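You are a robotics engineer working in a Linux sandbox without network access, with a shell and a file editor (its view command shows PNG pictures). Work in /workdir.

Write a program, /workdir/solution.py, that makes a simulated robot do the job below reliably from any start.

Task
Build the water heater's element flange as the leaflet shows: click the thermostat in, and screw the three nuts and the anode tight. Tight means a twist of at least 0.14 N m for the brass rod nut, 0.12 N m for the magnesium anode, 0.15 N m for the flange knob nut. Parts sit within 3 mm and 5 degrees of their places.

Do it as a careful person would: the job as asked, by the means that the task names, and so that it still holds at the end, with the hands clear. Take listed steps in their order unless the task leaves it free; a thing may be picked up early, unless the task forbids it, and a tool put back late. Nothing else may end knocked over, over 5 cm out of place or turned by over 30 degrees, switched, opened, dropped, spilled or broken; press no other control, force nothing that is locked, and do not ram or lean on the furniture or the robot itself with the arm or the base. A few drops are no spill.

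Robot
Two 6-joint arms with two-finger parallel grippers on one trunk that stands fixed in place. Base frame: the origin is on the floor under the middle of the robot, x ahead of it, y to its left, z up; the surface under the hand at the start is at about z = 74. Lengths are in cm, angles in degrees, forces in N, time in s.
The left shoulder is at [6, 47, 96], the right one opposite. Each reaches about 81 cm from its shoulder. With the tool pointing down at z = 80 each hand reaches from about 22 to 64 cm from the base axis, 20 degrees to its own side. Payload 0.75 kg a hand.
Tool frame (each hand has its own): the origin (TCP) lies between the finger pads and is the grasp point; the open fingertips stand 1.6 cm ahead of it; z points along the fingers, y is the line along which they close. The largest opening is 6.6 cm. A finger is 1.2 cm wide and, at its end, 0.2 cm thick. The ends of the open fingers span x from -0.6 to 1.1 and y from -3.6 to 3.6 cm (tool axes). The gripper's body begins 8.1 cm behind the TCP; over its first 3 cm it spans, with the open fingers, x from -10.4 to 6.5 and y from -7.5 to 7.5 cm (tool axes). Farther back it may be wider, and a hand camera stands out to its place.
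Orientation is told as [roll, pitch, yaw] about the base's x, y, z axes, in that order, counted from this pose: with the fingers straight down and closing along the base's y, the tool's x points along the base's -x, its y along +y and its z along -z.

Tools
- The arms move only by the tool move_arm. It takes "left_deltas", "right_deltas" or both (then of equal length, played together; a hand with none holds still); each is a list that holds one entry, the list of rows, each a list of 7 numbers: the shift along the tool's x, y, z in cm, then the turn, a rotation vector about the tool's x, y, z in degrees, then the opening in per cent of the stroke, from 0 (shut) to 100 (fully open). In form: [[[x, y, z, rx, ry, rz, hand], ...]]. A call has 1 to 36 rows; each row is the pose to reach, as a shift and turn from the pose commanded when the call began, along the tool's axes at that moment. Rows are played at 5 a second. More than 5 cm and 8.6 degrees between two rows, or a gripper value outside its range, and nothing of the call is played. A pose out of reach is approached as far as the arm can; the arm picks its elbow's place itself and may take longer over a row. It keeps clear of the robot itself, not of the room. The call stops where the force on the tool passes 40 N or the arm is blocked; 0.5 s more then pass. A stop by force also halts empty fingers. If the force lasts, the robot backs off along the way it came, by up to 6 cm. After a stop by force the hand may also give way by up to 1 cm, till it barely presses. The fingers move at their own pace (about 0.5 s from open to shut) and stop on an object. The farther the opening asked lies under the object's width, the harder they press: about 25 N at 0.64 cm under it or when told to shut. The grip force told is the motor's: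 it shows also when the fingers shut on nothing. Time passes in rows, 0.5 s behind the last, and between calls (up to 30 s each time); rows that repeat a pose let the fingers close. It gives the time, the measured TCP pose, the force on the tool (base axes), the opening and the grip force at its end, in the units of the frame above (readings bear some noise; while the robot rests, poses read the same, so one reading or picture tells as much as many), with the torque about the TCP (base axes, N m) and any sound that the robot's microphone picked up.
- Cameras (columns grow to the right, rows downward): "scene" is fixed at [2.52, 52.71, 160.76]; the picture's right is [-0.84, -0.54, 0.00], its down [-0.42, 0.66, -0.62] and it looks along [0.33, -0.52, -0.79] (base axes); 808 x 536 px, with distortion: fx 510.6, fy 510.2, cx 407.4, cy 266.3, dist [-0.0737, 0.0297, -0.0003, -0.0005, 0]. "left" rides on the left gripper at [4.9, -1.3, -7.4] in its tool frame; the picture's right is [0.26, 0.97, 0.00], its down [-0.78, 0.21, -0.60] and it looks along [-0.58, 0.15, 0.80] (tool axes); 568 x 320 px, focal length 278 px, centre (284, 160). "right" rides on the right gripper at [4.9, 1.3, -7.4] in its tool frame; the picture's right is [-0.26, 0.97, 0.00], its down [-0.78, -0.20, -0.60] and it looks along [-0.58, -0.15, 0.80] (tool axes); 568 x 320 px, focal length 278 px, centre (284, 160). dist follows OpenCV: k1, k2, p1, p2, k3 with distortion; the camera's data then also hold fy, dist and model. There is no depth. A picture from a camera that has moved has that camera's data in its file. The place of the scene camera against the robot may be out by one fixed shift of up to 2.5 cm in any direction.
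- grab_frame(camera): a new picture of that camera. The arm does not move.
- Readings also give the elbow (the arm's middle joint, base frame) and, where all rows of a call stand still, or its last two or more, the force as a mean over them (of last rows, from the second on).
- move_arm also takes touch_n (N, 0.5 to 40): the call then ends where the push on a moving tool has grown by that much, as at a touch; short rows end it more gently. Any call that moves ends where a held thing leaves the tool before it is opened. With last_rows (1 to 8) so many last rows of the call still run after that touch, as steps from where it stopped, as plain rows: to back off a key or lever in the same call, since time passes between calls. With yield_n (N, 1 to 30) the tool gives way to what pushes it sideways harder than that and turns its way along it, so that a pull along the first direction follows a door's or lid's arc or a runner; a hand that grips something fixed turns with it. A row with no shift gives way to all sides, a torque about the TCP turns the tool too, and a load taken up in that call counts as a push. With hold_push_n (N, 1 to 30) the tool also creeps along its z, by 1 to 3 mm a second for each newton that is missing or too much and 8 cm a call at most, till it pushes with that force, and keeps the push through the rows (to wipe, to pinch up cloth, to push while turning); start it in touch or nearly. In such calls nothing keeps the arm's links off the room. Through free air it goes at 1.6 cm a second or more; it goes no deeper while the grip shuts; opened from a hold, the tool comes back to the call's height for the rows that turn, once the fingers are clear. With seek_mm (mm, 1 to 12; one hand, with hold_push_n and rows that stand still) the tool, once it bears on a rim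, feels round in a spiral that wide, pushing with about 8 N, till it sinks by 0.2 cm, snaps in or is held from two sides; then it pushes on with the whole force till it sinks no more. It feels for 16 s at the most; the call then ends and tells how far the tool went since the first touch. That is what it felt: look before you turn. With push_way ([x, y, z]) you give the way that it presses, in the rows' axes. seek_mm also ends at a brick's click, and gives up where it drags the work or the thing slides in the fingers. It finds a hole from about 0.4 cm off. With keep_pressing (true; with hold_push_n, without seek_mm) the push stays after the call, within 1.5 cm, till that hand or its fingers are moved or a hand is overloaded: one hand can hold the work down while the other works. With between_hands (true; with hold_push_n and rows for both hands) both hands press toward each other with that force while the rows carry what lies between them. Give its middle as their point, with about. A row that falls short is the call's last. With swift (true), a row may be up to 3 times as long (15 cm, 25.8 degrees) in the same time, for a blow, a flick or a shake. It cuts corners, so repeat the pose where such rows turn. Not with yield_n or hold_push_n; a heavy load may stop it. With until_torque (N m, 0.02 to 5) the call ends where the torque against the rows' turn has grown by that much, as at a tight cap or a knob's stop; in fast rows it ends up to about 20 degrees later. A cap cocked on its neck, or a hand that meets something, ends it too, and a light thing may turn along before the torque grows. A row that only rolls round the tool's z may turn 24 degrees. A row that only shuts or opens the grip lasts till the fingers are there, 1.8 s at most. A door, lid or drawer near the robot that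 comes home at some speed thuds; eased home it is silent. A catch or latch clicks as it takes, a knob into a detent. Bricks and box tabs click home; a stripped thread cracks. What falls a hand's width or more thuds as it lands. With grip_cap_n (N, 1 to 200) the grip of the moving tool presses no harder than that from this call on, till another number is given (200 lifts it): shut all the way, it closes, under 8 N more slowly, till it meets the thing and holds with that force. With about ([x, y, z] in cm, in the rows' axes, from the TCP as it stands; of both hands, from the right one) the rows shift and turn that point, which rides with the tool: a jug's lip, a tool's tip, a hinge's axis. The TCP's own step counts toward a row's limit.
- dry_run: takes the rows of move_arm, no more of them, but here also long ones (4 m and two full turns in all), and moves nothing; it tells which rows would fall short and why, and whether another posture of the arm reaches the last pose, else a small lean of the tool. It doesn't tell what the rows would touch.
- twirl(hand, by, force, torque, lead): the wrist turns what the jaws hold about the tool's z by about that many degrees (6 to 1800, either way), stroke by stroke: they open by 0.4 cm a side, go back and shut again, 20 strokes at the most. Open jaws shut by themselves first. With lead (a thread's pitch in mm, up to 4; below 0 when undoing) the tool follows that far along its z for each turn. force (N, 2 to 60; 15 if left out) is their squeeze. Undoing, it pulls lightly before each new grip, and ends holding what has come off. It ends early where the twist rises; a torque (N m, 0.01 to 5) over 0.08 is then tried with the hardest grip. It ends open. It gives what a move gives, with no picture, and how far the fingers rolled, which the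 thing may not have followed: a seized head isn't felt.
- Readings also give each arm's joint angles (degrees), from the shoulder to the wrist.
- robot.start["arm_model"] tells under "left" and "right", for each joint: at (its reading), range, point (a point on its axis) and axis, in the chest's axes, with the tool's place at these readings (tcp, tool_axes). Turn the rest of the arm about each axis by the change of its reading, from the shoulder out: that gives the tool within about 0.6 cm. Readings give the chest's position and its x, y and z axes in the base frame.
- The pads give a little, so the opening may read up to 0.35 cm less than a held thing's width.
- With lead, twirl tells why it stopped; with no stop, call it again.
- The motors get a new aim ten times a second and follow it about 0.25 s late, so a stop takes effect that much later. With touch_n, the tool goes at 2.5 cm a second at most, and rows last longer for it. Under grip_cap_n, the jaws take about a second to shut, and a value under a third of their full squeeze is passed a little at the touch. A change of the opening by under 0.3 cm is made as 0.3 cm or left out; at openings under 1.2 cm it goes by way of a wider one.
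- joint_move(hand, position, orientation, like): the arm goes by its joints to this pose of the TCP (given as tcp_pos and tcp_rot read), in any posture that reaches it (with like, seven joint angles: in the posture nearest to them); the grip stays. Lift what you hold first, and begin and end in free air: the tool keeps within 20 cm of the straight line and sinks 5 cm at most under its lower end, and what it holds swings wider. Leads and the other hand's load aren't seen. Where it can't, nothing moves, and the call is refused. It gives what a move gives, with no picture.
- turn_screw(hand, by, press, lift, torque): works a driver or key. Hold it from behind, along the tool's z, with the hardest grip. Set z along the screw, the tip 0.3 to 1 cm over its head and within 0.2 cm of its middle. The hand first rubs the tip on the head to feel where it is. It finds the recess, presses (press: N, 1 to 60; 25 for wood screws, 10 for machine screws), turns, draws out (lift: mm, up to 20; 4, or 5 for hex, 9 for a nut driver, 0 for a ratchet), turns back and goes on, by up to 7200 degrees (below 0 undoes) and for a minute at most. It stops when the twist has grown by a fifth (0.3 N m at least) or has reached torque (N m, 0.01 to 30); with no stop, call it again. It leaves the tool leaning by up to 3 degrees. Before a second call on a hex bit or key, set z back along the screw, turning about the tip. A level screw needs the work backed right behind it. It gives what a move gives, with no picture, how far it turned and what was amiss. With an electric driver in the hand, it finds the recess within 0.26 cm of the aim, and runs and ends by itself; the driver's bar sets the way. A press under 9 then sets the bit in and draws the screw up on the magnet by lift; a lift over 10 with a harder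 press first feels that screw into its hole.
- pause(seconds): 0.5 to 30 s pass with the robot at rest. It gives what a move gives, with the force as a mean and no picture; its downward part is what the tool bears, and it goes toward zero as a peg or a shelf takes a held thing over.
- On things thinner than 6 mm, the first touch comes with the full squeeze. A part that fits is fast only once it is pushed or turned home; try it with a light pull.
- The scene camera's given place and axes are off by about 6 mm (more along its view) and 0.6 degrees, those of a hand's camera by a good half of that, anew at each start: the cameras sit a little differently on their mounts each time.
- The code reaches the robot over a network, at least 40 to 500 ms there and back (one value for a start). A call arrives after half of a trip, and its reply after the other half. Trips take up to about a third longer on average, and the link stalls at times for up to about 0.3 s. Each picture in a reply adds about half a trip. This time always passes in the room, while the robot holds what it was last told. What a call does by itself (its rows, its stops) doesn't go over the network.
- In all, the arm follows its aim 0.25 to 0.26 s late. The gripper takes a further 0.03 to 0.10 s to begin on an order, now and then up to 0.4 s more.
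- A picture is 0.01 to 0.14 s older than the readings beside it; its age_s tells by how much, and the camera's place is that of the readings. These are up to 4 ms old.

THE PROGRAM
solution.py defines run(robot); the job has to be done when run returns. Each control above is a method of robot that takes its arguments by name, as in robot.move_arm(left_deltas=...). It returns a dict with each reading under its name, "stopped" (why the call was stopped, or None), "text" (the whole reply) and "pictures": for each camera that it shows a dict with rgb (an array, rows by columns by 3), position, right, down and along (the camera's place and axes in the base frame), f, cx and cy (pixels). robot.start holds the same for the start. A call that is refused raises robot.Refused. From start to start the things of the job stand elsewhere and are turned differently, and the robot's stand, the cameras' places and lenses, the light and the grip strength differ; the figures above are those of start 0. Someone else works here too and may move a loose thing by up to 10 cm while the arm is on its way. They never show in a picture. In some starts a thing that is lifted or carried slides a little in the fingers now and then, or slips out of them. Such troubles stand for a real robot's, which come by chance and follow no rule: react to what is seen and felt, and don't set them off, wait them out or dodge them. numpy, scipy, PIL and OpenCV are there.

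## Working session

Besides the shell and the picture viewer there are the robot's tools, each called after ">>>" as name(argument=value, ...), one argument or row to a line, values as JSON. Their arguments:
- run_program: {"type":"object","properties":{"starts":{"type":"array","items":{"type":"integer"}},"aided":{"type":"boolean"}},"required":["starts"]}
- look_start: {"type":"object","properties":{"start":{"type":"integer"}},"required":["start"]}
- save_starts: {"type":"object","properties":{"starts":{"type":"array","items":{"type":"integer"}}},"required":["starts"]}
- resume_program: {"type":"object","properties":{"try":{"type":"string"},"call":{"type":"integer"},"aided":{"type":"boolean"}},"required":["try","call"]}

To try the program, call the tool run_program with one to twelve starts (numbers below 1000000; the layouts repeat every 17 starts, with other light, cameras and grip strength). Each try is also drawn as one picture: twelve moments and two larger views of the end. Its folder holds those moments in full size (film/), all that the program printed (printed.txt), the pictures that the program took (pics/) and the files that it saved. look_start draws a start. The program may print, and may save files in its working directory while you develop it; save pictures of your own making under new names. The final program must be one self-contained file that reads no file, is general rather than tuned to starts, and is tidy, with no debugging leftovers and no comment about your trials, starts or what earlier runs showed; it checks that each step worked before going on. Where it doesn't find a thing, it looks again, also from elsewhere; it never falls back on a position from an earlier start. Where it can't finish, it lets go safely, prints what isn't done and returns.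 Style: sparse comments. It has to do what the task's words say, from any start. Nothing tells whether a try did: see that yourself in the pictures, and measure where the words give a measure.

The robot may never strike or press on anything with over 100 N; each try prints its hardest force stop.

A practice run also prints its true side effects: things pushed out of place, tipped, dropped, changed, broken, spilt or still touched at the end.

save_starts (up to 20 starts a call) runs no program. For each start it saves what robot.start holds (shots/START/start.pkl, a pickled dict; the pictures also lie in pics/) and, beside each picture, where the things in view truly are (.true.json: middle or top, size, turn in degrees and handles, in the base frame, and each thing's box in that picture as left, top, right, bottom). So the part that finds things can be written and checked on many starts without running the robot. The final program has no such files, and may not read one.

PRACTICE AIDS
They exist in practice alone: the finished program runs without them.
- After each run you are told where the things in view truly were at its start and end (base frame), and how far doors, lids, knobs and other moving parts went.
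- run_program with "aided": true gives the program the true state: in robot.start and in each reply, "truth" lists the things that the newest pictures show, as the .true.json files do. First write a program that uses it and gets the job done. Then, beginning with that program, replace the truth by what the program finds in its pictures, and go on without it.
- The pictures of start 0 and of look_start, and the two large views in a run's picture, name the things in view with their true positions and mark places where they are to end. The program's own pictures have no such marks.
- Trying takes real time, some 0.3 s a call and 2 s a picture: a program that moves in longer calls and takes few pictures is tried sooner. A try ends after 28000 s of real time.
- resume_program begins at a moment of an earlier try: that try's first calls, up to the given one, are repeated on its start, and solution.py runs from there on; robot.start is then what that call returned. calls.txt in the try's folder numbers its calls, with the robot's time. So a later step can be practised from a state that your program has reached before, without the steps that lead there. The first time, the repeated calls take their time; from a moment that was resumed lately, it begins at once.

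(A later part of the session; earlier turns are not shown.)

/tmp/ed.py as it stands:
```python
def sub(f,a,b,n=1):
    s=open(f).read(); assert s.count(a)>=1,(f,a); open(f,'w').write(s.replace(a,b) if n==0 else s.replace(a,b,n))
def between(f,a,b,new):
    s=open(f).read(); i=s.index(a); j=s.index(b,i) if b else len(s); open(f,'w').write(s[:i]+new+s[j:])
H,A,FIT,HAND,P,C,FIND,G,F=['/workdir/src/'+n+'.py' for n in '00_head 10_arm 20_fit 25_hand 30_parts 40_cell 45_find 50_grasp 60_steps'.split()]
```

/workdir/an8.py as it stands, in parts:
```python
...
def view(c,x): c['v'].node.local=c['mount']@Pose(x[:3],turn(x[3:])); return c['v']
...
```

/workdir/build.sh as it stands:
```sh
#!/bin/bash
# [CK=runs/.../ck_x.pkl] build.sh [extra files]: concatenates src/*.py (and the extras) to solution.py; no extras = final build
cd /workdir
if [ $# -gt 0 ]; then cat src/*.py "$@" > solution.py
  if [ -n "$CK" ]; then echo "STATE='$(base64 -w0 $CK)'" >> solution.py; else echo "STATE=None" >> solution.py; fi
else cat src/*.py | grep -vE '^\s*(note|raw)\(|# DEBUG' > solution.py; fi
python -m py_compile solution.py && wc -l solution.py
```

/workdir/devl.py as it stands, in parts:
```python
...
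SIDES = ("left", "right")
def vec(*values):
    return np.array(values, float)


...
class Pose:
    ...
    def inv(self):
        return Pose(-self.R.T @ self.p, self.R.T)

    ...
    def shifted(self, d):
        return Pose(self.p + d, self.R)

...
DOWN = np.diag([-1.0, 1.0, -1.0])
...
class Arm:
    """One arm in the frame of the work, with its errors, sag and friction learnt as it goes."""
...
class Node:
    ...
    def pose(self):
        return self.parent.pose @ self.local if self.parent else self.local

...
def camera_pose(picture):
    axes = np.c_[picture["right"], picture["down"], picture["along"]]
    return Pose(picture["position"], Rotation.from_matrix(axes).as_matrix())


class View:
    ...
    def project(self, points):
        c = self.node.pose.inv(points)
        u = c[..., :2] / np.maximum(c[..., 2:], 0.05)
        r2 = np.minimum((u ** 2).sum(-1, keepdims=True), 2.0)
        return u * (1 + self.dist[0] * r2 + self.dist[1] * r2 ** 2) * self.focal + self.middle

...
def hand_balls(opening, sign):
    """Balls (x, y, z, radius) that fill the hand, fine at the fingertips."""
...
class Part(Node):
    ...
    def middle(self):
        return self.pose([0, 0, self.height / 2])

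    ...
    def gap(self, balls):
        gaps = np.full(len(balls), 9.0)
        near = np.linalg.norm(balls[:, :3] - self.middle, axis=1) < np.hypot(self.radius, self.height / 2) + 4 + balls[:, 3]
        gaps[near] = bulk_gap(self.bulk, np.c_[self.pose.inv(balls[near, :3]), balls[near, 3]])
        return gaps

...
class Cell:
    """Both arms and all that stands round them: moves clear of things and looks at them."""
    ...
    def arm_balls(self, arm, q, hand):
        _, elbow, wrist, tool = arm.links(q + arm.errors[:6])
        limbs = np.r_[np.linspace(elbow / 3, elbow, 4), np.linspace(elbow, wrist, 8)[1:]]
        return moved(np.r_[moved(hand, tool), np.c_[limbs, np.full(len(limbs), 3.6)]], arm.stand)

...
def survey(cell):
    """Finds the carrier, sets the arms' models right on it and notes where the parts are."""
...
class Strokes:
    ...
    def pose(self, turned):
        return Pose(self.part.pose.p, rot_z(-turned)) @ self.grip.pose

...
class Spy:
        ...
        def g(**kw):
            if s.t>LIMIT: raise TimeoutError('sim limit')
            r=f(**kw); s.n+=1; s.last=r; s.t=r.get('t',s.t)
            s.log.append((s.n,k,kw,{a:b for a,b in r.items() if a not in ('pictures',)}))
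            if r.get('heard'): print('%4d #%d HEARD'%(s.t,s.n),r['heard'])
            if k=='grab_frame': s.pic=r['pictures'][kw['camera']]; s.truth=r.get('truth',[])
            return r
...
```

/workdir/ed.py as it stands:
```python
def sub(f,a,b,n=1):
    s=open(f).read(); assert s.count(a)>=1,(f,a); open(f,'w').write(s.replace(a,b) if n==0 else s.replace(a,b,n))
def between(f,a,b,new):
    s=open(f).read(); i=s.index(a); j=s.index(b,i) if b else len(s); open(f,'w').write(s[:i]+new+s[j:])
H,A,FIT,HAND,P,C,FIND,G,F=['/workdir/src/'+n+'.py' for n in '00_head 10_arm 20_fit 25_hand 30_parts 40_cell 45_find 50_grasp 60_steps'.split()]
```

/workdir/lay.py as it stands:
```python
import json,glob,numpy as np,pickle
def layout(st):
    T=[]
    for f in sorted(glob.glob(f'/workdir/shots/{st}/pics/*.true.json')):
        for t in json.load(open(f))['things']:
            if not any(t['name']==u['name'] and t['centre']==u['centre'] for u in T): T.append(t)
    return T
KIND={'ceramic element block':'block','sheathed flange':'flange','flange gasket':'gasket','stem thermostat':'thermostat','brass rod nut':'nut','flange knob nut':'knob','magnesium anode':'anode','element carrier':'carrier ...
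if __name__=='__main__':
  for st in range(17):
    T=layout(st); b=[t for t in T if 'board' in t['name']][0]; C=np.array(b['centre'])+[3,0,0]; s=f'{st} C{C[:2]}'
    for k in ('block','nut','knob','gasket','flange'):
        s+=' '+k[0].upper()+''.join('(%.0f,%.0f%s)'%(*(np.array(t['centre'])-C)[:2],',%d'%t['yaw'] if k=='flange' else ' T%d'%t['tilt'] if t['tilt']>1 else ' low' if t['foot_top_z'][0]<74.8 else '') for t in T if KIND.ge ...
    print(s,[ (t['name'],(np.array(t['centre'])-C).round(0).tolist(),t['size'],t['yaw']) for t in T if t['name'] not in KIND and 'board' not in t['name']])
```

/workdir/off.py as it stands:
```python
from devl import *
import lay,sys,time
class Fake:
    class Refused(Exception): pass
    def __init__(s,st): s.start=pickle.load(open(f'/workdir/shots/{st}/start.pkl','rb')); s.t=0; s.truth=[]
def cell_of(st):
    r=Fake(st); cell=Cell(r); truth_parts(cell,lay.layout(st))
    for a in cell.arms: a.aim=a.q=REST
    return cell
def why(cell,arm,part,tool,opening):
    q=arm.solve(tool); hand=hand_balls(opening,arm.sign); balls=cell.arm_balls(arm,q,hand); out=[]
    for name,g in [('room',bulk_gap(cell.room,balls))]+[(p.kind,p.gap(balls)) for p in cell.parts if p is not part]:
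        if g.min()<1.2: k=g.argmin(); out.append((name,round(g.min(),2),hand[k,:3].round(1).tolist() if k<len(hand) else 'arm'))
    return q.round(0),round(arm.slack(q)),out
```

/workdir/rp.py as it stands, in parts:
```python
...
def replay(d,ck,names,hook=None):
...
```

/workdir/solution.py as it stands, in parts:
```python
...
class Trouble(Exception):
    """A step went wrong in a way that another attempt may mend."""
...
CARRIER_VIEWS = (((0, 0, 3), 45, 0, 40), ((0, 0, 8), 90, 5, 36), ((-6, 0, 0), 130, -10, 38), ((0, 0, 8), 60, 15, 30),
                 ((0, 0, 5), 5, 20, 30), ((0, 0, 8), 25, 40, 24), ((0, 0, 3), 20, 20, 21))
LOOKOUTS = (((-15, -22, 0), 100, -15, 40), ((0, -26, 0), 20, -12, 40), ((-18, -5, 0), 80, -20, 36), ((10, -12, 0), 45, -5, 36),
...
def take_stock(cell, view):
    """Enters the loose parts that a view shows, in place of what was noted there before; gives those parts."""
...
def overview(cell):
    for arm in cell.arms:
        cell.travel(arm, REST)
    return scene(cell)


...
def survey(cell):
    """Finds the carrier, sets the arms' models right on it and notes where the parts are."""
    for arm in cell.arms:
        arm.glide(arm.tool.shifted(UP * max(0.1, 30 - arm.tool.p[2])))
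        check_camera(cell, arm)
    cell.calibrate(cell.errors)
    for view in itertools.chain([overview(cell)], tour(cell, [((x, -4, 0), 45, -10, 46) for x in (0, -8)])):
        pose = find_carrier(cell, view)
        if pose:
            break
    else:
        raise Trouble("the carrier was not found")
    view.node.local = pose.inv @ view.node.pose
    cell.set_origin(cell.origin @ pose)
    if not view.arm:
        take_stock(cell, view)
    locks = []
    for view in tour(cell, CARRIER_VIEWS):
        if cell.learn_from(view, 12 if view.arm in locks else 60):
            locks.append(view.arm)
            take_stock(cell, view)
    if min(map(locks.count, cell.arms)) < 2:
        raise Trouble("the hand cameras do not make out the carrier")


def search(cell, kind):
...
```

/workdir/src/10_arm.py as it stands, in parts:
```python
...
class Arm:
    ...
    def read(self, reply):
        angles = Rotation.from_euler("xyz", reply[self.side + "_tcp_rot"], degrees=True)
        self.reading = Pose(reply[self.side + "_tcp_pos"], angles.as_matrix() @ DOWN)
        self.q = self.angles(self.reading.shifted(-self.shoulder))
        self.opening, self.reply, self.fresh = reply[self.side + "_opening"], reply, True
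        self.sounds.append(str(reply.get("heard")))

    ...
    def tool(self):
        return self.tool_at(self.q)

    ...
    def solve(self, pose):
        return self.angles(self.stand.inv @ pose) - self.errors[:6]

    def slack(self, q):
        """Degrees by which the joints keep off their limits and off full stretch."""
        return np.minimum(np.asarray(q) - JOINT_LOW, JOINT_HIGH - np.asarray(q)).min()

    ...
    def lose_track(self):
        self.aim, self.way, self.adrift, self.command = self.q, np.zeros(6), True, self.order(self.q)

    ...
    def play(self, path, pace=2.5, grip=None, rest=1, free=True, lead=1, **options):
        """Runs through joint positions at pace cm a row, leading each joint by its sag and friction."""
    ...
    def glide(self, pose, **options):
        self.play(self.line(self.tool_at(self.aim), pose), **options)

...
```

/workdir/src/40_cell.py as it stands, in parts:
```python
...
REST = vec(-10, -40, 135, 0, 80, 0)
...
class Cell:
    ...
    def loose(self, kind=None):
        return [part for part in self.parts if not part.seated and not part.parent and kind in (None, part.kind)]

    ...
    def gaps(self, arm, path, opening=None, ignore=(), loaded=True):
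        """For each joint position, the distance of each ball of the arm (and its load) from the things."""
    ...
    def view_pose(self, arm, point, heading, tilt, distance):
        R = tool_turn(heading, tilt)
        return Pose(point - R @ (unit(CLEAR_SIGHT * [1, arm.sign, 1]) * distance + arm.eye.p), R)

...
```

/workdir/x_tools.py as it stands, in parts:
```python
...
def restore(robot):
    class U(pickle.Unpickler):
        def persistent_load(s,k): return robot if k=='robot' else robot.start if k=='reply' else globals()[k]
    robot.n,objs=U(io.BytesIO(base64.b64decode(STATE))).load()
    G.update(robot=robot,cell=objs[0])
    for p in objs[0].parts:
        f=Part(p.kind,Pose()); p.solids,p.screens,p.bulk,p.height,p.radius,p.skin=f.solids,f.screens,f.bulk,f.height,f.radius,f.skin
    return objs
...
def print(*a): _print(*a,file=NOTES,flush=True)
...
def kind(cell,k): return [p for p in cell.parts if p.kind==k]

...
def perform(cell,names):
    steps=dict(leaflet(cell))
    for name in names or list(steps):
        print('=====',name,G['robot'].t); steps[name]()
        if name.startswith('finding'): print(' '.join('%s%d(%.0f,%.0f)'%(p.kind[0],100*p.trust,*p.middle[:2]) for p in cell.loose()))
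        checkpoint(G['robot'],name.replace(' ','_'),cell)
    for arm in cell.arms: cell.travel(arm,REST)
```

View /workdir/tmp/a.png

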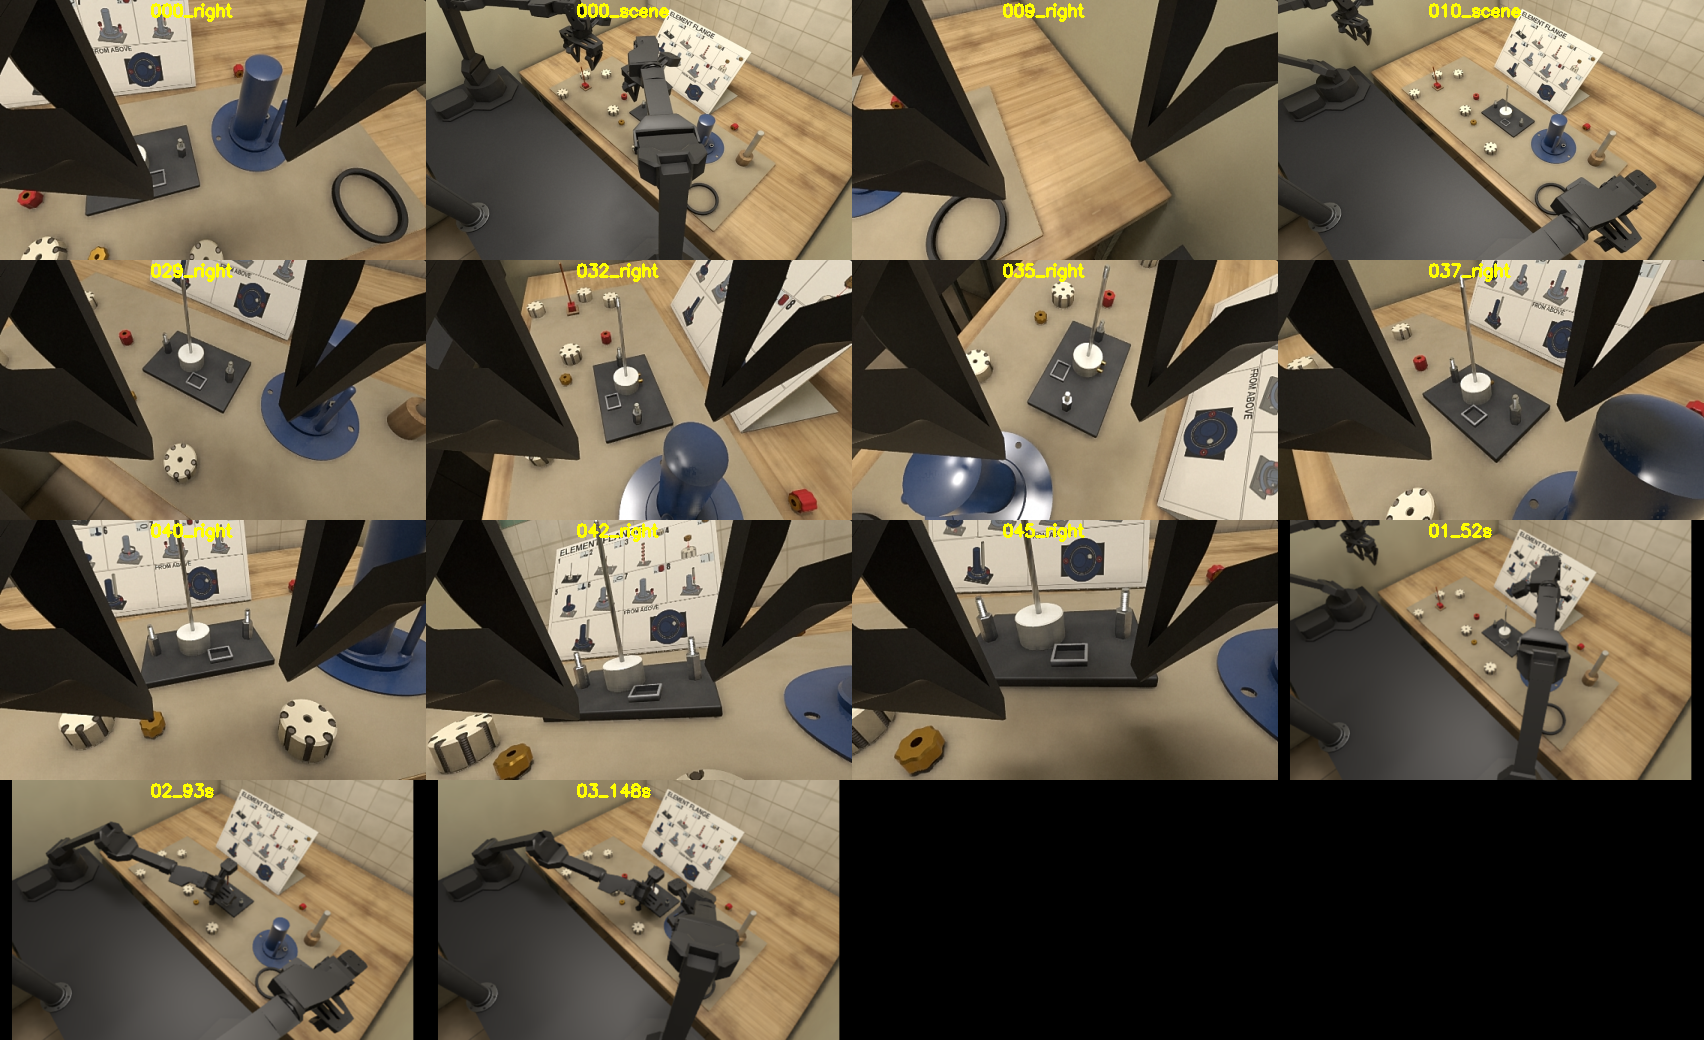

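```bash
cd /workdir && sed -n 30,41p runs/037_start144/calls.txt | tr '\n' ';'; cat > x_part.py <<'EOF'

def main(robot):
    cell,=restore(robot)
    for t in robot.truth:
        if 'sheathed' in t['name']: print('flange now',t['centre'])
    for a in cell.arms: a.read(robot.start); a.lose_track()
    for t in robot.grab_frame(camera='scene')['truth']:
        if 'sheathed' in t['name']: print('flange now',t['centre'])
    print(' '.join('%s%d(%.0f,%.0f)'%(p.kind[0],100*p.trust,*p.middle[:2]) for p in cell.loose()))
    perform(cell,['thermostat']); print(' '.join('%s%d(%.0f,%.0f)'%(p.kind[0],100*p.trust,*p.middle[:2]) for p in cell.loose()))
EOF
CK=runs/040_start144/ck_finding_the_carrier.pkl ./build.sh x_tools.py x_part.py
```

```text
30 56.5 s grab_frame;31 60.7 s move_arm;32 60.8 s grab_frame;33 63.5 s move_arm;34 63.6 s grab_frame;35 66.1 s move_arm;36 66.2 s grab_frame;37 71.4 s move_arm;38 73.5 s move_arm;39 73.6 s grab_frame;40 79.2 s move_arm;41 80.4 s move_arm;2265 solution.py
```

>>> resume_program(
  try="037_start144",
  call=37,
  aided=true,
)

```text
start 144: the program ran to its end; ended at 147 s after 42 calls; force stops 1, the hardest at 40 N; side effects: none; picture: runs/041_start144/film.png
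truly, at the start (base frame, cm): ceramic element block middle [43.8, 37.4, 76.2], turned 131.0 degrees; ceramic element block middle [32.3, -9.9, 76.2], turned 155.0 degrees; ceramic element block middle [29.3, 33.6, 76.2], turned 128.0 degrees; ceramic element block middle [38.2, 11.0, 76.2], turned -81.0 degrees; ceramic element block middle [51.2, 31.6, 76.2], turned 21.0 degrees; sheathed flange middle [50.5, -24.0, 82.7], turned -90.0 degrees; flange gasket middle [33.0, -37.8, 75.5], turned 43.0 degrees; stem thermostat middle [39.5, 31.5, 81.1], turned -90.0 degrees; brass rod nut middle [36.6, 4.3, 75.6], turned -93.0 degrees; flange knob nut middle [46.9, 14.4, 76.1], turned -114.0 degrees; flange knob nut middle [67.0, -27.0, 75.2], turned -97.0 degrees; magnesium anode middle [55.5, -38.5, 84.2], turned -90.0 degrees; heater flange work board middle [45.5, -2.5, 76.7], turned -90.0 degrees; element carrier middle [48.5, -2.5, 83.8], turned -90.0 degrees
truly, at the end (base frame, cm): ceramic element block middle [43.8, 37.4, 76.2], turned 131.0 degrees; ceramic element block middle [32.3, -9.9, 76.2], turned 155.0 degrees; ceramic element block middle [29.3, 33.6, 76.2], turned 128.0 degrees; ceramic element block middle [38.2, 11.0, 76.2], turned -81.0 degrees; ceramic element block middle [51.2, 31.6, 76.2], turned 21.0 degrees; sheathed flange middle [45.9, -24.4, 82.7], turned -100.0 degrees; flange gasket middle [32.1, -39.1, 75.5], turned 32.0 degrees; stem thermostat middle [45.1, -4.5, 82.2], turned -90.0 degrees; brass rod nut middle [36.6, 4.3, 75.6], turned -93.0 degrees; flange knob nut middle [46.9, 14.4, 76.1], turned -114.0 degrees; flange knob nut middle [67.0, -27.0, 75.2], turned -97.0 degrees; magnesium anode middle [55.5, -38.5, 84.2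], turned -90.0 degrees
sim 146.6 calls 80
```

```bash
cd /workdir && cat runs/041_start144/notes.txt | cut -c1-220
```

```text
flange now [43.5, -31.3, 82.7]
flange now [43.5, -31.3, 82.7]
a82(7,-36) t78(-9,34) b59(3,34) g88(-16,-35) b74(-10,13) k67(-2,17) b79(-5,40) b83(-19,36) b47(18,-11) k75(18,-25) f71(2,-22) b64(-16,-7) n73(-12,7)
===== thermostat 0
  74 #42/1 inspect thermostat left 0.78 err [-0.18 -0.03  0.02] yaw 0.2/0.0 lean 0.2/0 [-9.17 33.94 -0.03]
  74 #42/2 seen 0.78 err [-0.18 -0.03  0.02] yaw 0.2/0.0 lean 0.2/0 [-9.17 33.94 -0.03]
  74 #42/2 plan thermostat 0.49 left 0 36 0.00 [-3.4 -2.   1. ]
  81 #45/3 pre 0.82 err [-0.14  0.06 -0.03] yaw 0.2/0.0 lean 0.0/0
  86 #48/3 shut 2.48 [0.13 0.1  0.02 0.15 0.08 0.64]
  88 #50/4 held err [-0.14  0.09 -0.13] yaw 0.7/0.0 lean 0.4/0
Attempt 1: the right arm stopped: stopped in row 16 (right hand): the force on the tool passed its limit at 40 N (the readings are from after the stop); the commanded pose is now the measured one
 104 #54/4 TROUBLE the right arm stopped: stopped in row 16 (right hand): the force on the tool passed its limit at 40 N (the readings are from after the stop); the commanded pose is now the measured one
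 117 #63/7 check 0.92 err [ 0.    0.02 -0.07] yaw 0.2/0.0 lean 0.2/0 [-0.23 -0.19  3.58 -0.07  0.24  0.16]
 123 #68/9 check 0.91 err [ 0.04 -0.02 -0.05] yaw -0.2/0.0 lean 0.4/0 [-0.07 -0.07  1.1  -0.41  0.09 -0.18]
 125 #69/9 plain [ 0.06 -0.02  0.05 -0.3  -0.21 -0.33] 2.48 F[-3.4, 5.1, 5.8] M[0.08, 0.09, 0.1]
 126 #72/11 check 0.91 err [ 0.02  0.02 -0.12] yaw -0.2/0.0 lean 0.5/0 [ 0.01 -0.03  0.03 -0.46  0.07 -0.25]
 128 #73/11 click 10 [ 0.03  0.05  0.06 -0.61  0.2   0.11] 2.48 F[3.3, -3.0, 13.1] M[0.07, -0.12, 0.08]
 129 #74/11 click 15 [ 0.04  0.07  0.05 -0.52  0.28  0.18] 2.48 F[1.5, -0.3, 16.0] M[-0.11, -0.24, -0.13]
 130 #75 HEARD snap
 130 #75/11 click 20 [ 0.06  0.05 -0.05 -0.66  0.49  0.16] 2.48 F[3.0, -0.2, 19.9] M[-0.11, -0.42, -0.06]
CHECKPOINT thermostat call 78
b74(-10,13) k67(-2,17) b47(18,-11) k75(18,-25) b64(-16,-7) n73(-12,7) b67(3,34) b66(-5,40) b73(-19,36) f76(-3,-22) g70(-17,-37) a81(7,-36)
```

```bash
cd /workdir && cat > replay.py <<'EOF'
# replays the survey of an unaided run from its pictures: python replay.py runs/DIR...
import sys,glob,json,os
from devl import *
import devl; g=devl.__dict__
g['note']=lambda *a:None; g['raw']=lambda *a:None
from builtins import print
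def load(f):
    d=json.load(open(f[:-3]+'json')); d['rgb']=cv2.imread(f)[:,:,::-1].copy(); return d
class Rep:
    class Refused(Exception): pass
    def __init__(s,d):
        s.pics={k:[] for k in ('left','right','scene')}
        for f in sorted(glob.glob(d+'/pics/*.png'))[:45]: s.pics[f.split('_')[-1][:-4]].append(f)
        first={k:load(v.pop(0)) for k,v in s.pics.items()}
        s0=pickle.load(open('shots/0/start.pkl','rb')); s.mount={}
        for k in SIDES:
            R=Rotation.from_euler('xyz',s0[k+'_tcp_rot'],degrees=True).as_matrix()@DOWN
            s.mount[k]=Pose(s0[k+'_tcp_pos'],R).inv@camera_pose(s0['pictures'][k])
        s.start={**s0,**s.reading(first),'pictures':first}
    def reading(s,pics):
        out={'stopped':None,'text':'','heard':None}
        for k in SIDES:
            p=camera_pose(pics[k])@s.mount[k].inv
            out.update({k+'_tcp_pos':p.p,k+'_tcp_rot':Rotation.from_matrix(p.R@DOWN).as_euler('xyz',degrees=True),k+'_opening':6.59})
        return out
    def move_arm(s,**k): return s.reading({k:json.load(open(s.pics[k][0][:-3]+'json')) for k in SIDES})
    joint_move=move_arm
    def grab_frame(s,camera): s.last=s.pics[camera].pop(0); return {'pictures':{camera:load(s.last)}}
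Arm.learn_drag=lambda s,m:None
def show(cell): return ' '.join('%s%d(%.0f,%.0f)'%(p.kind[0],100*p.trust,*p.middle[:2]) for p in sorted(cell.loose(),key=lambda p:p.kind))
if __name__=='__main__':
    old=take_stock
    def ts(cell,view):
        r=old(cell,view); print(os.path.basename(cell.robot.last),show(cell)); return r
    g['take_stock']=ts
    oldroute=Cell.route
    def route(s,arm,goal,margin=2.0):
        r=oldroute(s,arm,goal,margin)
        if r and s.loose('flange'):
            path=np.concatenate([np.linspace(a,b,20) for a,b in zip([arm.aim]+r,r)])
            f=s.loose('flange')[0]; gaps=[f.gap(s.arm_balls(arm,q,hand_balls(6.6,arm.sign))).min() for q in path]
            print('   route',arm.side,len(r),'flange gap %.1f'%min(gaps))
        return r
    Cell.route=route
    for d in sys.argv[1:]: cell=Cell(Rep(d)); survey(cell)
EOF
python replay.py runs/037_start144
```

```text
010_scene.png a82(7,-36) b81(-16,-7) b70(-19,36) b75(3,34) b76(-10,14) b75(-5,40) f74(2,-22) g65(-16,-35) k71(-2,17) k63(18,-25) n85(-12,7) t80(-9,34)
   route left 1 flange gap 9.0
013_left.png a82(7,-36) b81(-16,-7) b70(-19,36) b75(-5,40) b67(3,34) b63(-10,14) f72(2,-22) g65(-16,-35) k71(-2,17) k49(18,-25) n79(-12,7) t78(-9,34)
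   route left 1 flange gap 9.0
015_left.png a82(7,-36) b81(-16,-7) b70(-19,36) b75(-5,40) b67(3,34) b63(-10,14) f74(2,-22) g88(-16,-35) k59(18,-24) k80(-2,17) n79(-12,7) t78(-9,34)
   route left 1 flange gap 9.0
018_left.png a82(7,-36) b81(-16,-7) b70(-19,36) b75(-5,40) b67(3,34) b63(-10,14) f74(2,-22) g88(-16,-35) k59(18,-24) k72(-2,17) n88(-12,7) t78(-9,34)
   route left 1 flange gap 9.0
020_left.png a82(7,-36) b70(-19,36) b75(-5,40) b67(3,34) b67(-10,13) b59(-16,-7) f74(2,-22) g88(-16,-35) k59(18,-24) k72(-2,17) n85(-12,7) t78(-9,34)
   route left 1 flange gap 9.0
023_left.png a82(7,-36) b70(-19,36) b75(-5,40) b67(3,34) b59(-16,-7) b71(-10,14) f74(2,-22) g88(-16,-35) k59(18,-24) k60(-2,17) n68(-12,7) t78(-9,34)
   route left 1 flange gap 9.0
025_left.png a82(7,-36) b70(-19,36) b75(-5,40) b67(3,34) b59(-16,-7) b71(-10,14) f74(2,-22) g88(-16,-35) k59(18,-24) k70(-2,17) n53(-12,7) t78(-9,34)
   route left 1 flange gap 9.0
   route right 1 flange gap 9.0
029_right.png a82(7,-36) b70(-19,36) b75(-5,40) b67(3,34) b59(-16,-7) b71(-10,14) f74(2,-22) g88(-16,-35) k59(18,-24) k70(-2,17) n53(-12,7) t78(-9,34)
   route right 1 flange gap 7.1
032_right.png a82(7,-36) b67(3,34) b59(-16,-7) b71(-10,14) b78(-5,40) b81(-19,36) b47(18,-11) f74(2,-22) g88(-16,-35) k70(-2,17) k75(18,-25) n53(-12,7) t78(-9,34)
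   route right 1 flange gap 5.9
035_right.png a82(7,-36) b67(3,34) b59(-16,-7) b71(-10,14) b78(-5,40) b81(-19,36) b47(18,-11) f74(2,-22) g88(-16,-35) k70(-2,17) k75(18,-25) n53(-12,7) t78(-9,34)
   route right 1 flange gap 5.4
037_right.png a82(7,-36) b67(3,34) b59(-16,-7) b71(-10,14) b78(-5,40) b81(-19,36) b47(18,-11) f74(2,-22) g88(-16,-35) k70(-2,17) k75(18,-25) n53(-12,7) t78(-9,34)
   route right 1 flange gap 7.8
040_right.png a82(7,-36) b67(3,34) b71(-10,14) b78(-5,40) b81(-19,36) b47(18,-11) b66(-16,-7) f74(2,-22) g88(-16,-35) k70(-2,17) k75(18,-25) n53(-12,7) t78(-9,34)
   route right 1 flange gap 9.0
042_right.png a82(7,-36) b67(3,34) b71(-10,14) b78(-5,40) b81(-19,36) b47(18,-11) b66(-16,-7) f74(2,-22) g88(-16,-35) k70(-2,17) k75(18,-25) n75(-12,7) t78(-9,34)
   route right 1 flange gap 9.0
045_right.png a82(7,-36) b67(3,34) b71(-10,14) b78(-5,40) b81(-19,36) b47(18,-11) b66(-16,-7) f74(2,-22) g88(-16,-35) k70(-2,17) k75(18,-25) n73(-12,7) t78(-9,34)
   route right 1 flange gap 4.3
```

```bash
cd /workdir && cat > x_part.py <<'EOF'

def main(robot):
    cell,=restore(robot)
    def where(tag):
        print(tag,robot.t,[(t['name'][:8],t['centre']) for t in robot.grab_frame(camera='scene')['truth'] if 'sheathed' in t['name'] or 'gasket' in t['name']],cell.arms[1].tool.p)
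    for a in cell.arms: a.read(robot.start); a.lose_track()
    arm=cell.arms[1]; where('start')
    arm.glide(arm.tool.shifted([-3,0,16])); where('lifted')
    for q in np.linspace(arm.aim,REST,4)[1:]: arm.play([q],pace=3.5); where('on the way')
EOF
CK=runs/040_start144/ck_finding_the_carrier.pkl ./build.sh x_tools.py x_part.py
```

```text
2264 solution.py
```

>>> resume_program(
  try="037_start144",
  call=36,
  aided=true,
)

```text
start 144: the program ran to its end; ended at 76 s after 10 calls; force stops 0; side effects: none; picture: runs/042_start144/film.png
truly, at the start (base frame, cm): ceramic element block middle [43.8, 37.4, 76.2], turned 131.0 degrees; ceramic element block middle [32.3, -9.9, 76.2], turned 155.0 degrees; ceramic element block middle [29.3, 33.6, 76.2], turned 128.0 degrees; ceramic element block middle [38.2, 11.0, 76.2], turned -81.0 degrees; ceramic element block middle [51.2, 31.6, 76.2], turned 21.0 degrees; sheathed flange middle [50.5, -24.0, 82.7], turned -90.0 degrees; flange gasket middle [33.0, -37.8, 75.5], turned 43.0 degrees; stem thermostat middle [39.5, 31.5, 81.1], turned -90.0 degrees; brass rod nut middle [36.6, 4.3, 75.6], turned -93.0 degrees; flange knob nut middle [46.9, 14.4, 76.1], turned -114.0 degrees; flange knob nut middle [67.0, -27.0, 75.2], turned -97.0 degrees; magnesium anode middle [55.5, -38.5, 84.2], turned -90.0 degrees; heater flange work board middle [45.5, -2.5, 76.7], turned -90.0 degrees; element carrier middle [48.5, -2.5, 83.8], turned -90.0 degrees
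truly, at the end (base frame, cm): ceramic element block middle [43.8, 37.4, 76.2], turned 131.0 degrees; ceramic element block middle [32.3, -9.9, 76.2], turned 155.0 degrees; ceramic element block middle [29.3, 33.6, 76.2], turned 128.0 degrees; ceramic element block middle [38.2, 11.0, 76.2], turned -81.0 degrees; ceramic element block middle [51.2, 31.6, 76.2], turned 21.0 degrees; sheathed flange middle [42.1, -24.6, 82.7], turned -89.0 degrees; flange gasket middle [33.0, -37.8, 75.5], turned 43.0 degrees; stem thermostat middle [39.5, 31.5, 81.1], turned -90.0 degrees; brass rod nut middle [36.6, 4.3, 75.6], turned -93.0 degrees; flange knob nut middle [46.9, 14.4, 76.1], turned -114.0 degrees; flange knob nut middle [67.0, -27.0, 75.2], turned -97.0 degrees; magnesium anode middle [55.5, -38.5, 84.2], turned -90.0 degrees
sim 76.0 calls 48
```

```bash
cd /workdir && cat runs/042_start144/notes.txt | cut -c1-220
```

```text
start 0 [('sheathed', [42.1, -24.6, 82.7]), ('flange g', [33.0, -37.8, 75.5])] [-11.4   -3.11   6.45]
lifted 70.0 [('sheathed', [42.1, -24.6, 82.7]), ('flange g', [33.0, -37.8, 75.5])] [-14.31  -3.13  22.52]
on the way 72.4 [('sheathed', [42.1, -24.6, 82.7])] [ -9.38 -23.47  26.62]
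on the way 74.3 [('sheathed', [42.1, -24.6, 82.7]), ('flange g', [33.0, -37.8, 75.5])] [-15.06 -39.55  27.69]
on the way 76.0 [('sheathed', [42.1, -24.6, 82.7]), ('flange g', [33.0, -37.8, 75.5])] [-25.72 -47.23  25.32]
```

```bash
cd /workdir && cat > tmp/q2.py <<'EOF'
import sys; sys.path.insert(0,'/workdir')
from replay import *
old=take_stock; ims=[]
def ts(cell,view):
    r=old(cell,view)
    if 'right' in cell.robot.last:
        im=view.rgb[:,:,::-1].copy()
        a=np.linspace(0,6.28,60)
        for c,col in ((cell.loose('flange')[0].pose.p,(0,255,0)),(vec(-6.4,-22.1,0),(0,0,255))):
            for pts in (np.c_[8.15*np.cos(a),8.15*np.sin(a),0*a],np.c_[2.64*np.cos(a),1.2+2.64*np.sin(a),0*a+15.3]):
                for u in view.project(pts+c):
                    if np.abs(u).max()<2000: cv2.circle(im,(int(u[0]),int(u[1])),2,col,-1)
        im=np.ascontiguousarray(im[::-1,::-1]); cv2.putText(im,os.path.basename(cell.robot.last),(200,16),0,0.55,(0,255,255),2); ims.append(im)
        print(view.arm.tool.p, np.linalg.norm(view.arm.tool.p-[2,-21.5,7.8]))
    return r
g['take_stock']=ts
cell=Cell(Rep('runs/037_start144')); survey(cell)
while len(ims)%3: ims.append(0*ims[0])
cv2.imwrite('tmp/a.png',np.vstack([np.hstack(ims[i:i+3]) for i in range(0,len(ims),3)]))
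EOF
python tmp/q2.py
```

```text
[-18.07 -14.2   23.72] 26.63311814990779
[ -2.7  -21.63  24.32] 17.179011902605385
[  3.06 -15.55  22.87] 16.236381863827667
[-11.26 -15.41  16.89] 17.191872825686026
[-19.7    0.46  12.35] 31.206792257241545
[-14.09  -5.18   7.6 ] 22.918727526716737
[-11.35  -3.1    6.43] 22.775124862932557
```

View /workdir/tmp/a.png

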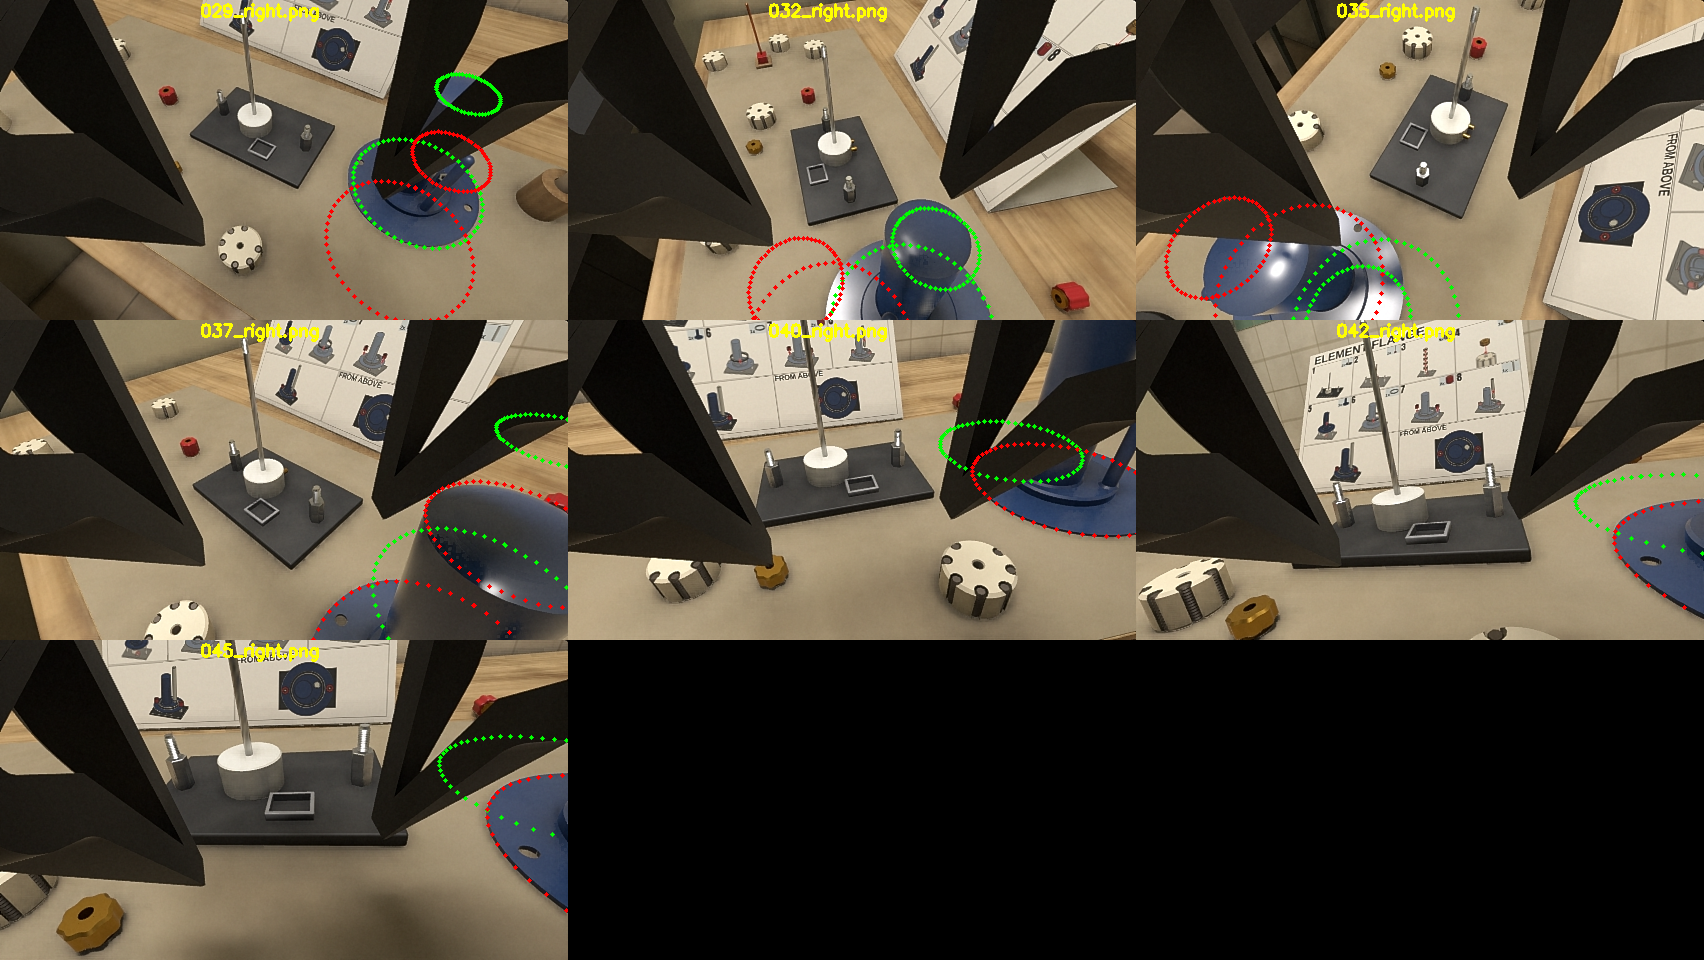

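```bash
cd /workdir && cat > tmp/q3.py <<'EOF'
import sys; sys.path.insert(0,'/workdir')
from off import *
for st in (0,1,8,15):
  cell=cell_of(st)
  for arm in cell.arms:
    for point,heading,tilt,distance in [((0,0,3),20,20,21),((0,0,3),20,-5,35),((2,0,5),20,0,35),((2,0,6),20,0,34)]:
        pose=cell.view_pose(arm,vec(1,arm.sign,1)*point,arm.sign*heading,tilt,distance); q=arm.solve(pose)
        path=np.linspace(q,REST,20); low=min(cell.arm_balls(arm,v,hand_balls(6.6,arm.sign))[:,2].min() for v in path)
        print(st,arm.side,tilt,pose.p,q.round(),round(arm.slack(q)),round(cell.gaps(arm,[q]).min(),1),'lowest on way home',round(low,1))
EOF
python tmp/q3.py | awk 'NR<=8 || NR%4==0'
```

```text
0 left 20 [-11.27   2.87   6.81] [ 63.  30.  97. -22.  39.  59.] 30 4.9 lowest on way home 5.1
0 left -5 [-17.56   3.37  22.12] [63. 23. 75.  3. 85. 42.] 36 9.0 lowest on way home 20.5
0 left 0 [-17.06   3.91  22.5 ] [63. 20. 79. -0. 81. 43.] 40 9.0 lowest on way home 20.9
0 left 0 [-16.37   3.79  22.79] [63. 21. 78. -0. 82. 43.] 39 9.0 lowest on way home 21.2
0 right 20 [-11.33  -2.77   6.69] [ 66.  38.  84. -20.  46.  58.] 32 4.8 lowest on way home 4.9
0 right -5 [-17.67  -3.29  22.02] [65. 33. 58.  4. 92. 45.] 29 9.0 lowest on way home 20.4
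0 right 0 [-17.17  -3.83  22.4 ] [66. 30. 64.  0. 86. 46.] 35 9.0 lowest on way home 20.8
0 right 0 [-16.47  -3.71  22.69] [65. 31. 62.  0. 88. 45.] 33 9.0 lowest on way home 21.1
1 left 0 [-16.52   3.75  22.99] [57. 26. 69. -0. 85. 37.] 36 9.0 lowest on way home 21.4
1 right 0 [-16.48  -3.7   22.71] [60. 37. 51.  0. 92. 40.] 23 9.0 lowest on way home 21.1
8 left 0 [-16.37   3.83  22.82] [60. 37. 51. -0. 92. 40.] 23 9.0 lowest on way home 21.2
8 right 0 [-16.51  -3.67  22.67] [58. 26. 69.  0. 85. 38.] 36 9.0 lowest on way home 21.1
15 left 0 [-16.37   3.71  22.84] [57. 26. 69. -0. 85. 37.] 36 9.0 lowest on way home 21.2
15 right 0 [-16.45  -3.72  22.71] [60. 37. 51.  0. 92. 40.] 23 9.0 lowest on way home 21.1
```

```bash
cd /workdir && python - <<'EOF'
from ed import *
sub(FIND,'''((0, 0, 3), 20, 20, 21))''','''((0, 0, 3), 20, 20, 21), ((2, 0, 6), 20, 0, 34))''')
sub(FIND,'''        raise Trouble("the hand cameras do not make out the carrier")
''','''        raise Trouble("the hand cameras do not make out the carrier")
    take_stock(cell, overview(cell))
''')
EOF
./build.sh && cp solution.py tmp/final_v3.py && rm -rf tmp/src_v11 && cp -r src tmp/src_v11 && diff tmp/final_v2.py solution.py; python -m pyflakes solution.py 2>&1 | head; awk 'length>132' solution.py | wc -l
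```

```text
2105 solution.py
113a114,117
> class Bump(Trouble):
>     """A move was stopped by the force on the tool."""
> 
> 
130a135
>         self.bumps = []  # the poses that the tool was kept from
272a278,280
>                 why = reply["stopped"] or "out of reach"
>                 bumped = "passed its limit" in why or "blocked" in why
>                 self.bumps += [self.tool_at(self.aim)] * bumped
274c282
<                 raise Trouble(f"the {self.side} arm stopped: {reply['stopped'] or 'out of reach'}")
---
>                 raise (Bump if bumped else Trouble)(f"the {self.side} arm stopped: {why}")
284a293,303
>     def venture(self, route):
>         """Runs the empty hand along a route, and back the way it came if something stands in it."""
>         corners = np.array([self.aim, *route])
>         try:
>             self.play(route, pace=3.5)
>         except Bump:
>             away = np.linalg.norm(corners - self.q, axis=1)
>             passed = (away[:-1] + away[1:] - np.linalg.norm(np.diff(corners, axis=0), axis=1)).argmin()
>             self.play(corners[passed::-1], free=False)
>             raise
> 
943c962
<             arm.play(route, pace=2.5 if arm.held else 3.5)
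---
>             (arm.play if arm.held else arm.venture)(route)
1053c1072
<                  ((0, 0, 5), 5, 20, 30), ((0, 0, 8), 25, 40, 24), ((0, 0, 3), 20, 20, 21))
---
>                  ((0, 0, 5), 5, 20, 30), ((0, 0, 8), 25, 40, 24), ((0, 0, 3), 20, 20, 21), ((2, 0, 6), 20, 0, 34))
1249,1251c1268
< def overview(cell):
<     for arm in cell.arms:
<         cell.travel(arm, REST)
---
> def scene(cell):
1254c1271
<     view.screens = [cell.hand_node(arm) for arm in cell.arms]
---
>     view.screens = [cell.hand_node(arm) for arm in cell.arms] + [arm.held for arm in cell.arms if arm.held]
1257a1275,1280
> def overview(cell):
>     for arm in cell.arms:
>         cell.travel(arm, REST)
>     return scene(cell)
> 
> 
1292a1316
>     take_stock(cell, overview(cell))
1385,1386c1409,1410
< def roominess(cell, arm, part, poses, opening):
<     """About 1 where the hand has room and reach to spare at all the poses, below 0 where it has none."""
---
> def roominess(cell, arm, part, poses, grip):
>     """About 1 where the hand, open and shut, has room and reach to spare at all the poses, below 0 where it has none."""
1391,1394d1414
<     gaps = cell.gaps(arm, path, opening, [part], loaded=False)
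<     hand = hand_balls(opening, arm.sign)
<     wanted = np.full(gaps.shape[1], 1.5)
<     wanted[:len(hand)] = np.clip(0.15 + 0.11 * (np.linalg.norm(hand[:, :3] - [0, 0, 1.7], axis=1) - opening / 2), 0.25, 1.2)
1396,1397c1416,1423
<     bent = (path[:, 2].min() - 50) / 30 if part.kind == "flange" else 1.0
<     return min((gaps / wanted).min() * 1.3 - 0.3, 0.4 + slack / 30, bent, 1.0) - np.abs(path[0, 3::2]).sum() / 1500
---
>     room = min(0.4 + slack / 30, (path[:, 2].min() - 50) / 30 if part.kind == "flange" else 1.0, 1.0)
>     for opening in (grip.opening, grip.width):
>         if room > 0:
>             gaps, hand = cell.gaps(arm, path, opening, [part], loaded=False), hand_balls(opening, arm.sign)
>             from_tips = np.linalg.norm(hand[:, :3] - [0, 0, 1.7], axis=1) - opening / 2
>             wanted = np.r_[np.clip(0.15 + 0.11 * from_tips, 0.25, 1.2), np.full(gaps.shape[1] - len(hand), 1.5)]
>             room = min(room, (gaps / wanted).min() * 1.3 - 0.3)
>     return room - np.abs(path[0, 3::2]).sum() / 1500
1419c1445,1446
<         return roominess(self.cell, arm, self.part, poses, grip.opening) - grip.cost - askew
---
>         bumps = sum(np.linalg.norm(step[:2]) < 1.5 and np.linalg.norm(step[3:]) < 8 for step in map(tool.step_to, arm.bumps))
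>         return (roominess(self.cell, arm, self.part, poses, grip) - grip.cost - askew) * 0.75 ** bumps
1837c1864
<                 room = roominess(cell, arm, part, poses, grip.opening)
---
>                 room = roominess(cell, arm, part, poses, grip)
1998a2026,2027
>                     if isinstance(trouble, Bump):
>                         take_stock(cell, scene(cell))
2000,2001c2029,2030
<                 except FAULTS as trouble:
<                     print(f"While backing off: {trouble}")
---
>                 except FAULTS as further:
>                     print(f"While backing off: {further}")
python3.13: No module named pyflakes
0
```

```bash
cd /workdir && cat > tmp/q4.py <<'EOF'
import sys; sys.path.insert(0,'/workdir')
from replay import *
for d in sys.argv[1:]:
    try:
        r=Rep(d); first=r.pics['scene'][0]; cell=Cell(r); survey(cell)
        before=list(cell.loose()); r.pics['scene']=[first]; take_stock(cell,overview(cell))
        f=lambda ps:' '.join('%s%d(%.1f,%.1f)d%.0f'%(p.kind[0],100*p.trust,*p.middle[:2],p.distance) for p in ps)
        print(d[-3:],len(before),len(cell.loose()),'| gone',f(p for p in before if p not in cell.parts and p.distance<80),'| new',f(p for p in cell.loose() if p not in before and not any(o.distance>80 and np.linalg.norm(o.middle-p.middle)<1 for o in before)),flush=True)
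    except Exception as e: print(d,'ERR',repr(e)[:100])
EOF
(python tmp/q4.py runs/037_start1{31,32,33,34,35,36} runs/035_start1{19,20,21} > tmp/o1.txt & python tmp/q4.py runs/037_start1{37,38,39,40,42} runs/035_start1{22,23,24,30} > tmp/o2.txt; wait); cat tmp/o1.txt tmp/o2.txt
```

```text
131 12 12 | gone k55(5.9,-42.8)d72 | new k70(6.7,-44.3)d121
132 12 12 | gone  | new 
133 12 12 | gone  | new 
134 12 12 | gone  | new 
135 11 11 | gone  | new 
136 12 13 | gone g79(-10.6,-40.3)d74 | new g87(-10.6,-42.9)d117 b82(-20.1,1.2)d108
119 11 11 | gone  | new 
120 12 12 | gone  | new 
121 12 12 | gone  | new 
137 12 12 | gone  | new 
138 11 11 | gone  | new 
139 12 12 | gone  | new 
140 12 12 | gone  | new 
142 12 12 | gone  | new 
122 12 12 | gone  | new 
123 13 13 | gone  | new 
124 12 12 | gone  | new 
130 13 13 | gone a68(7.9,-37.8)d68 | new a70(7.3,-36.3)d143
```

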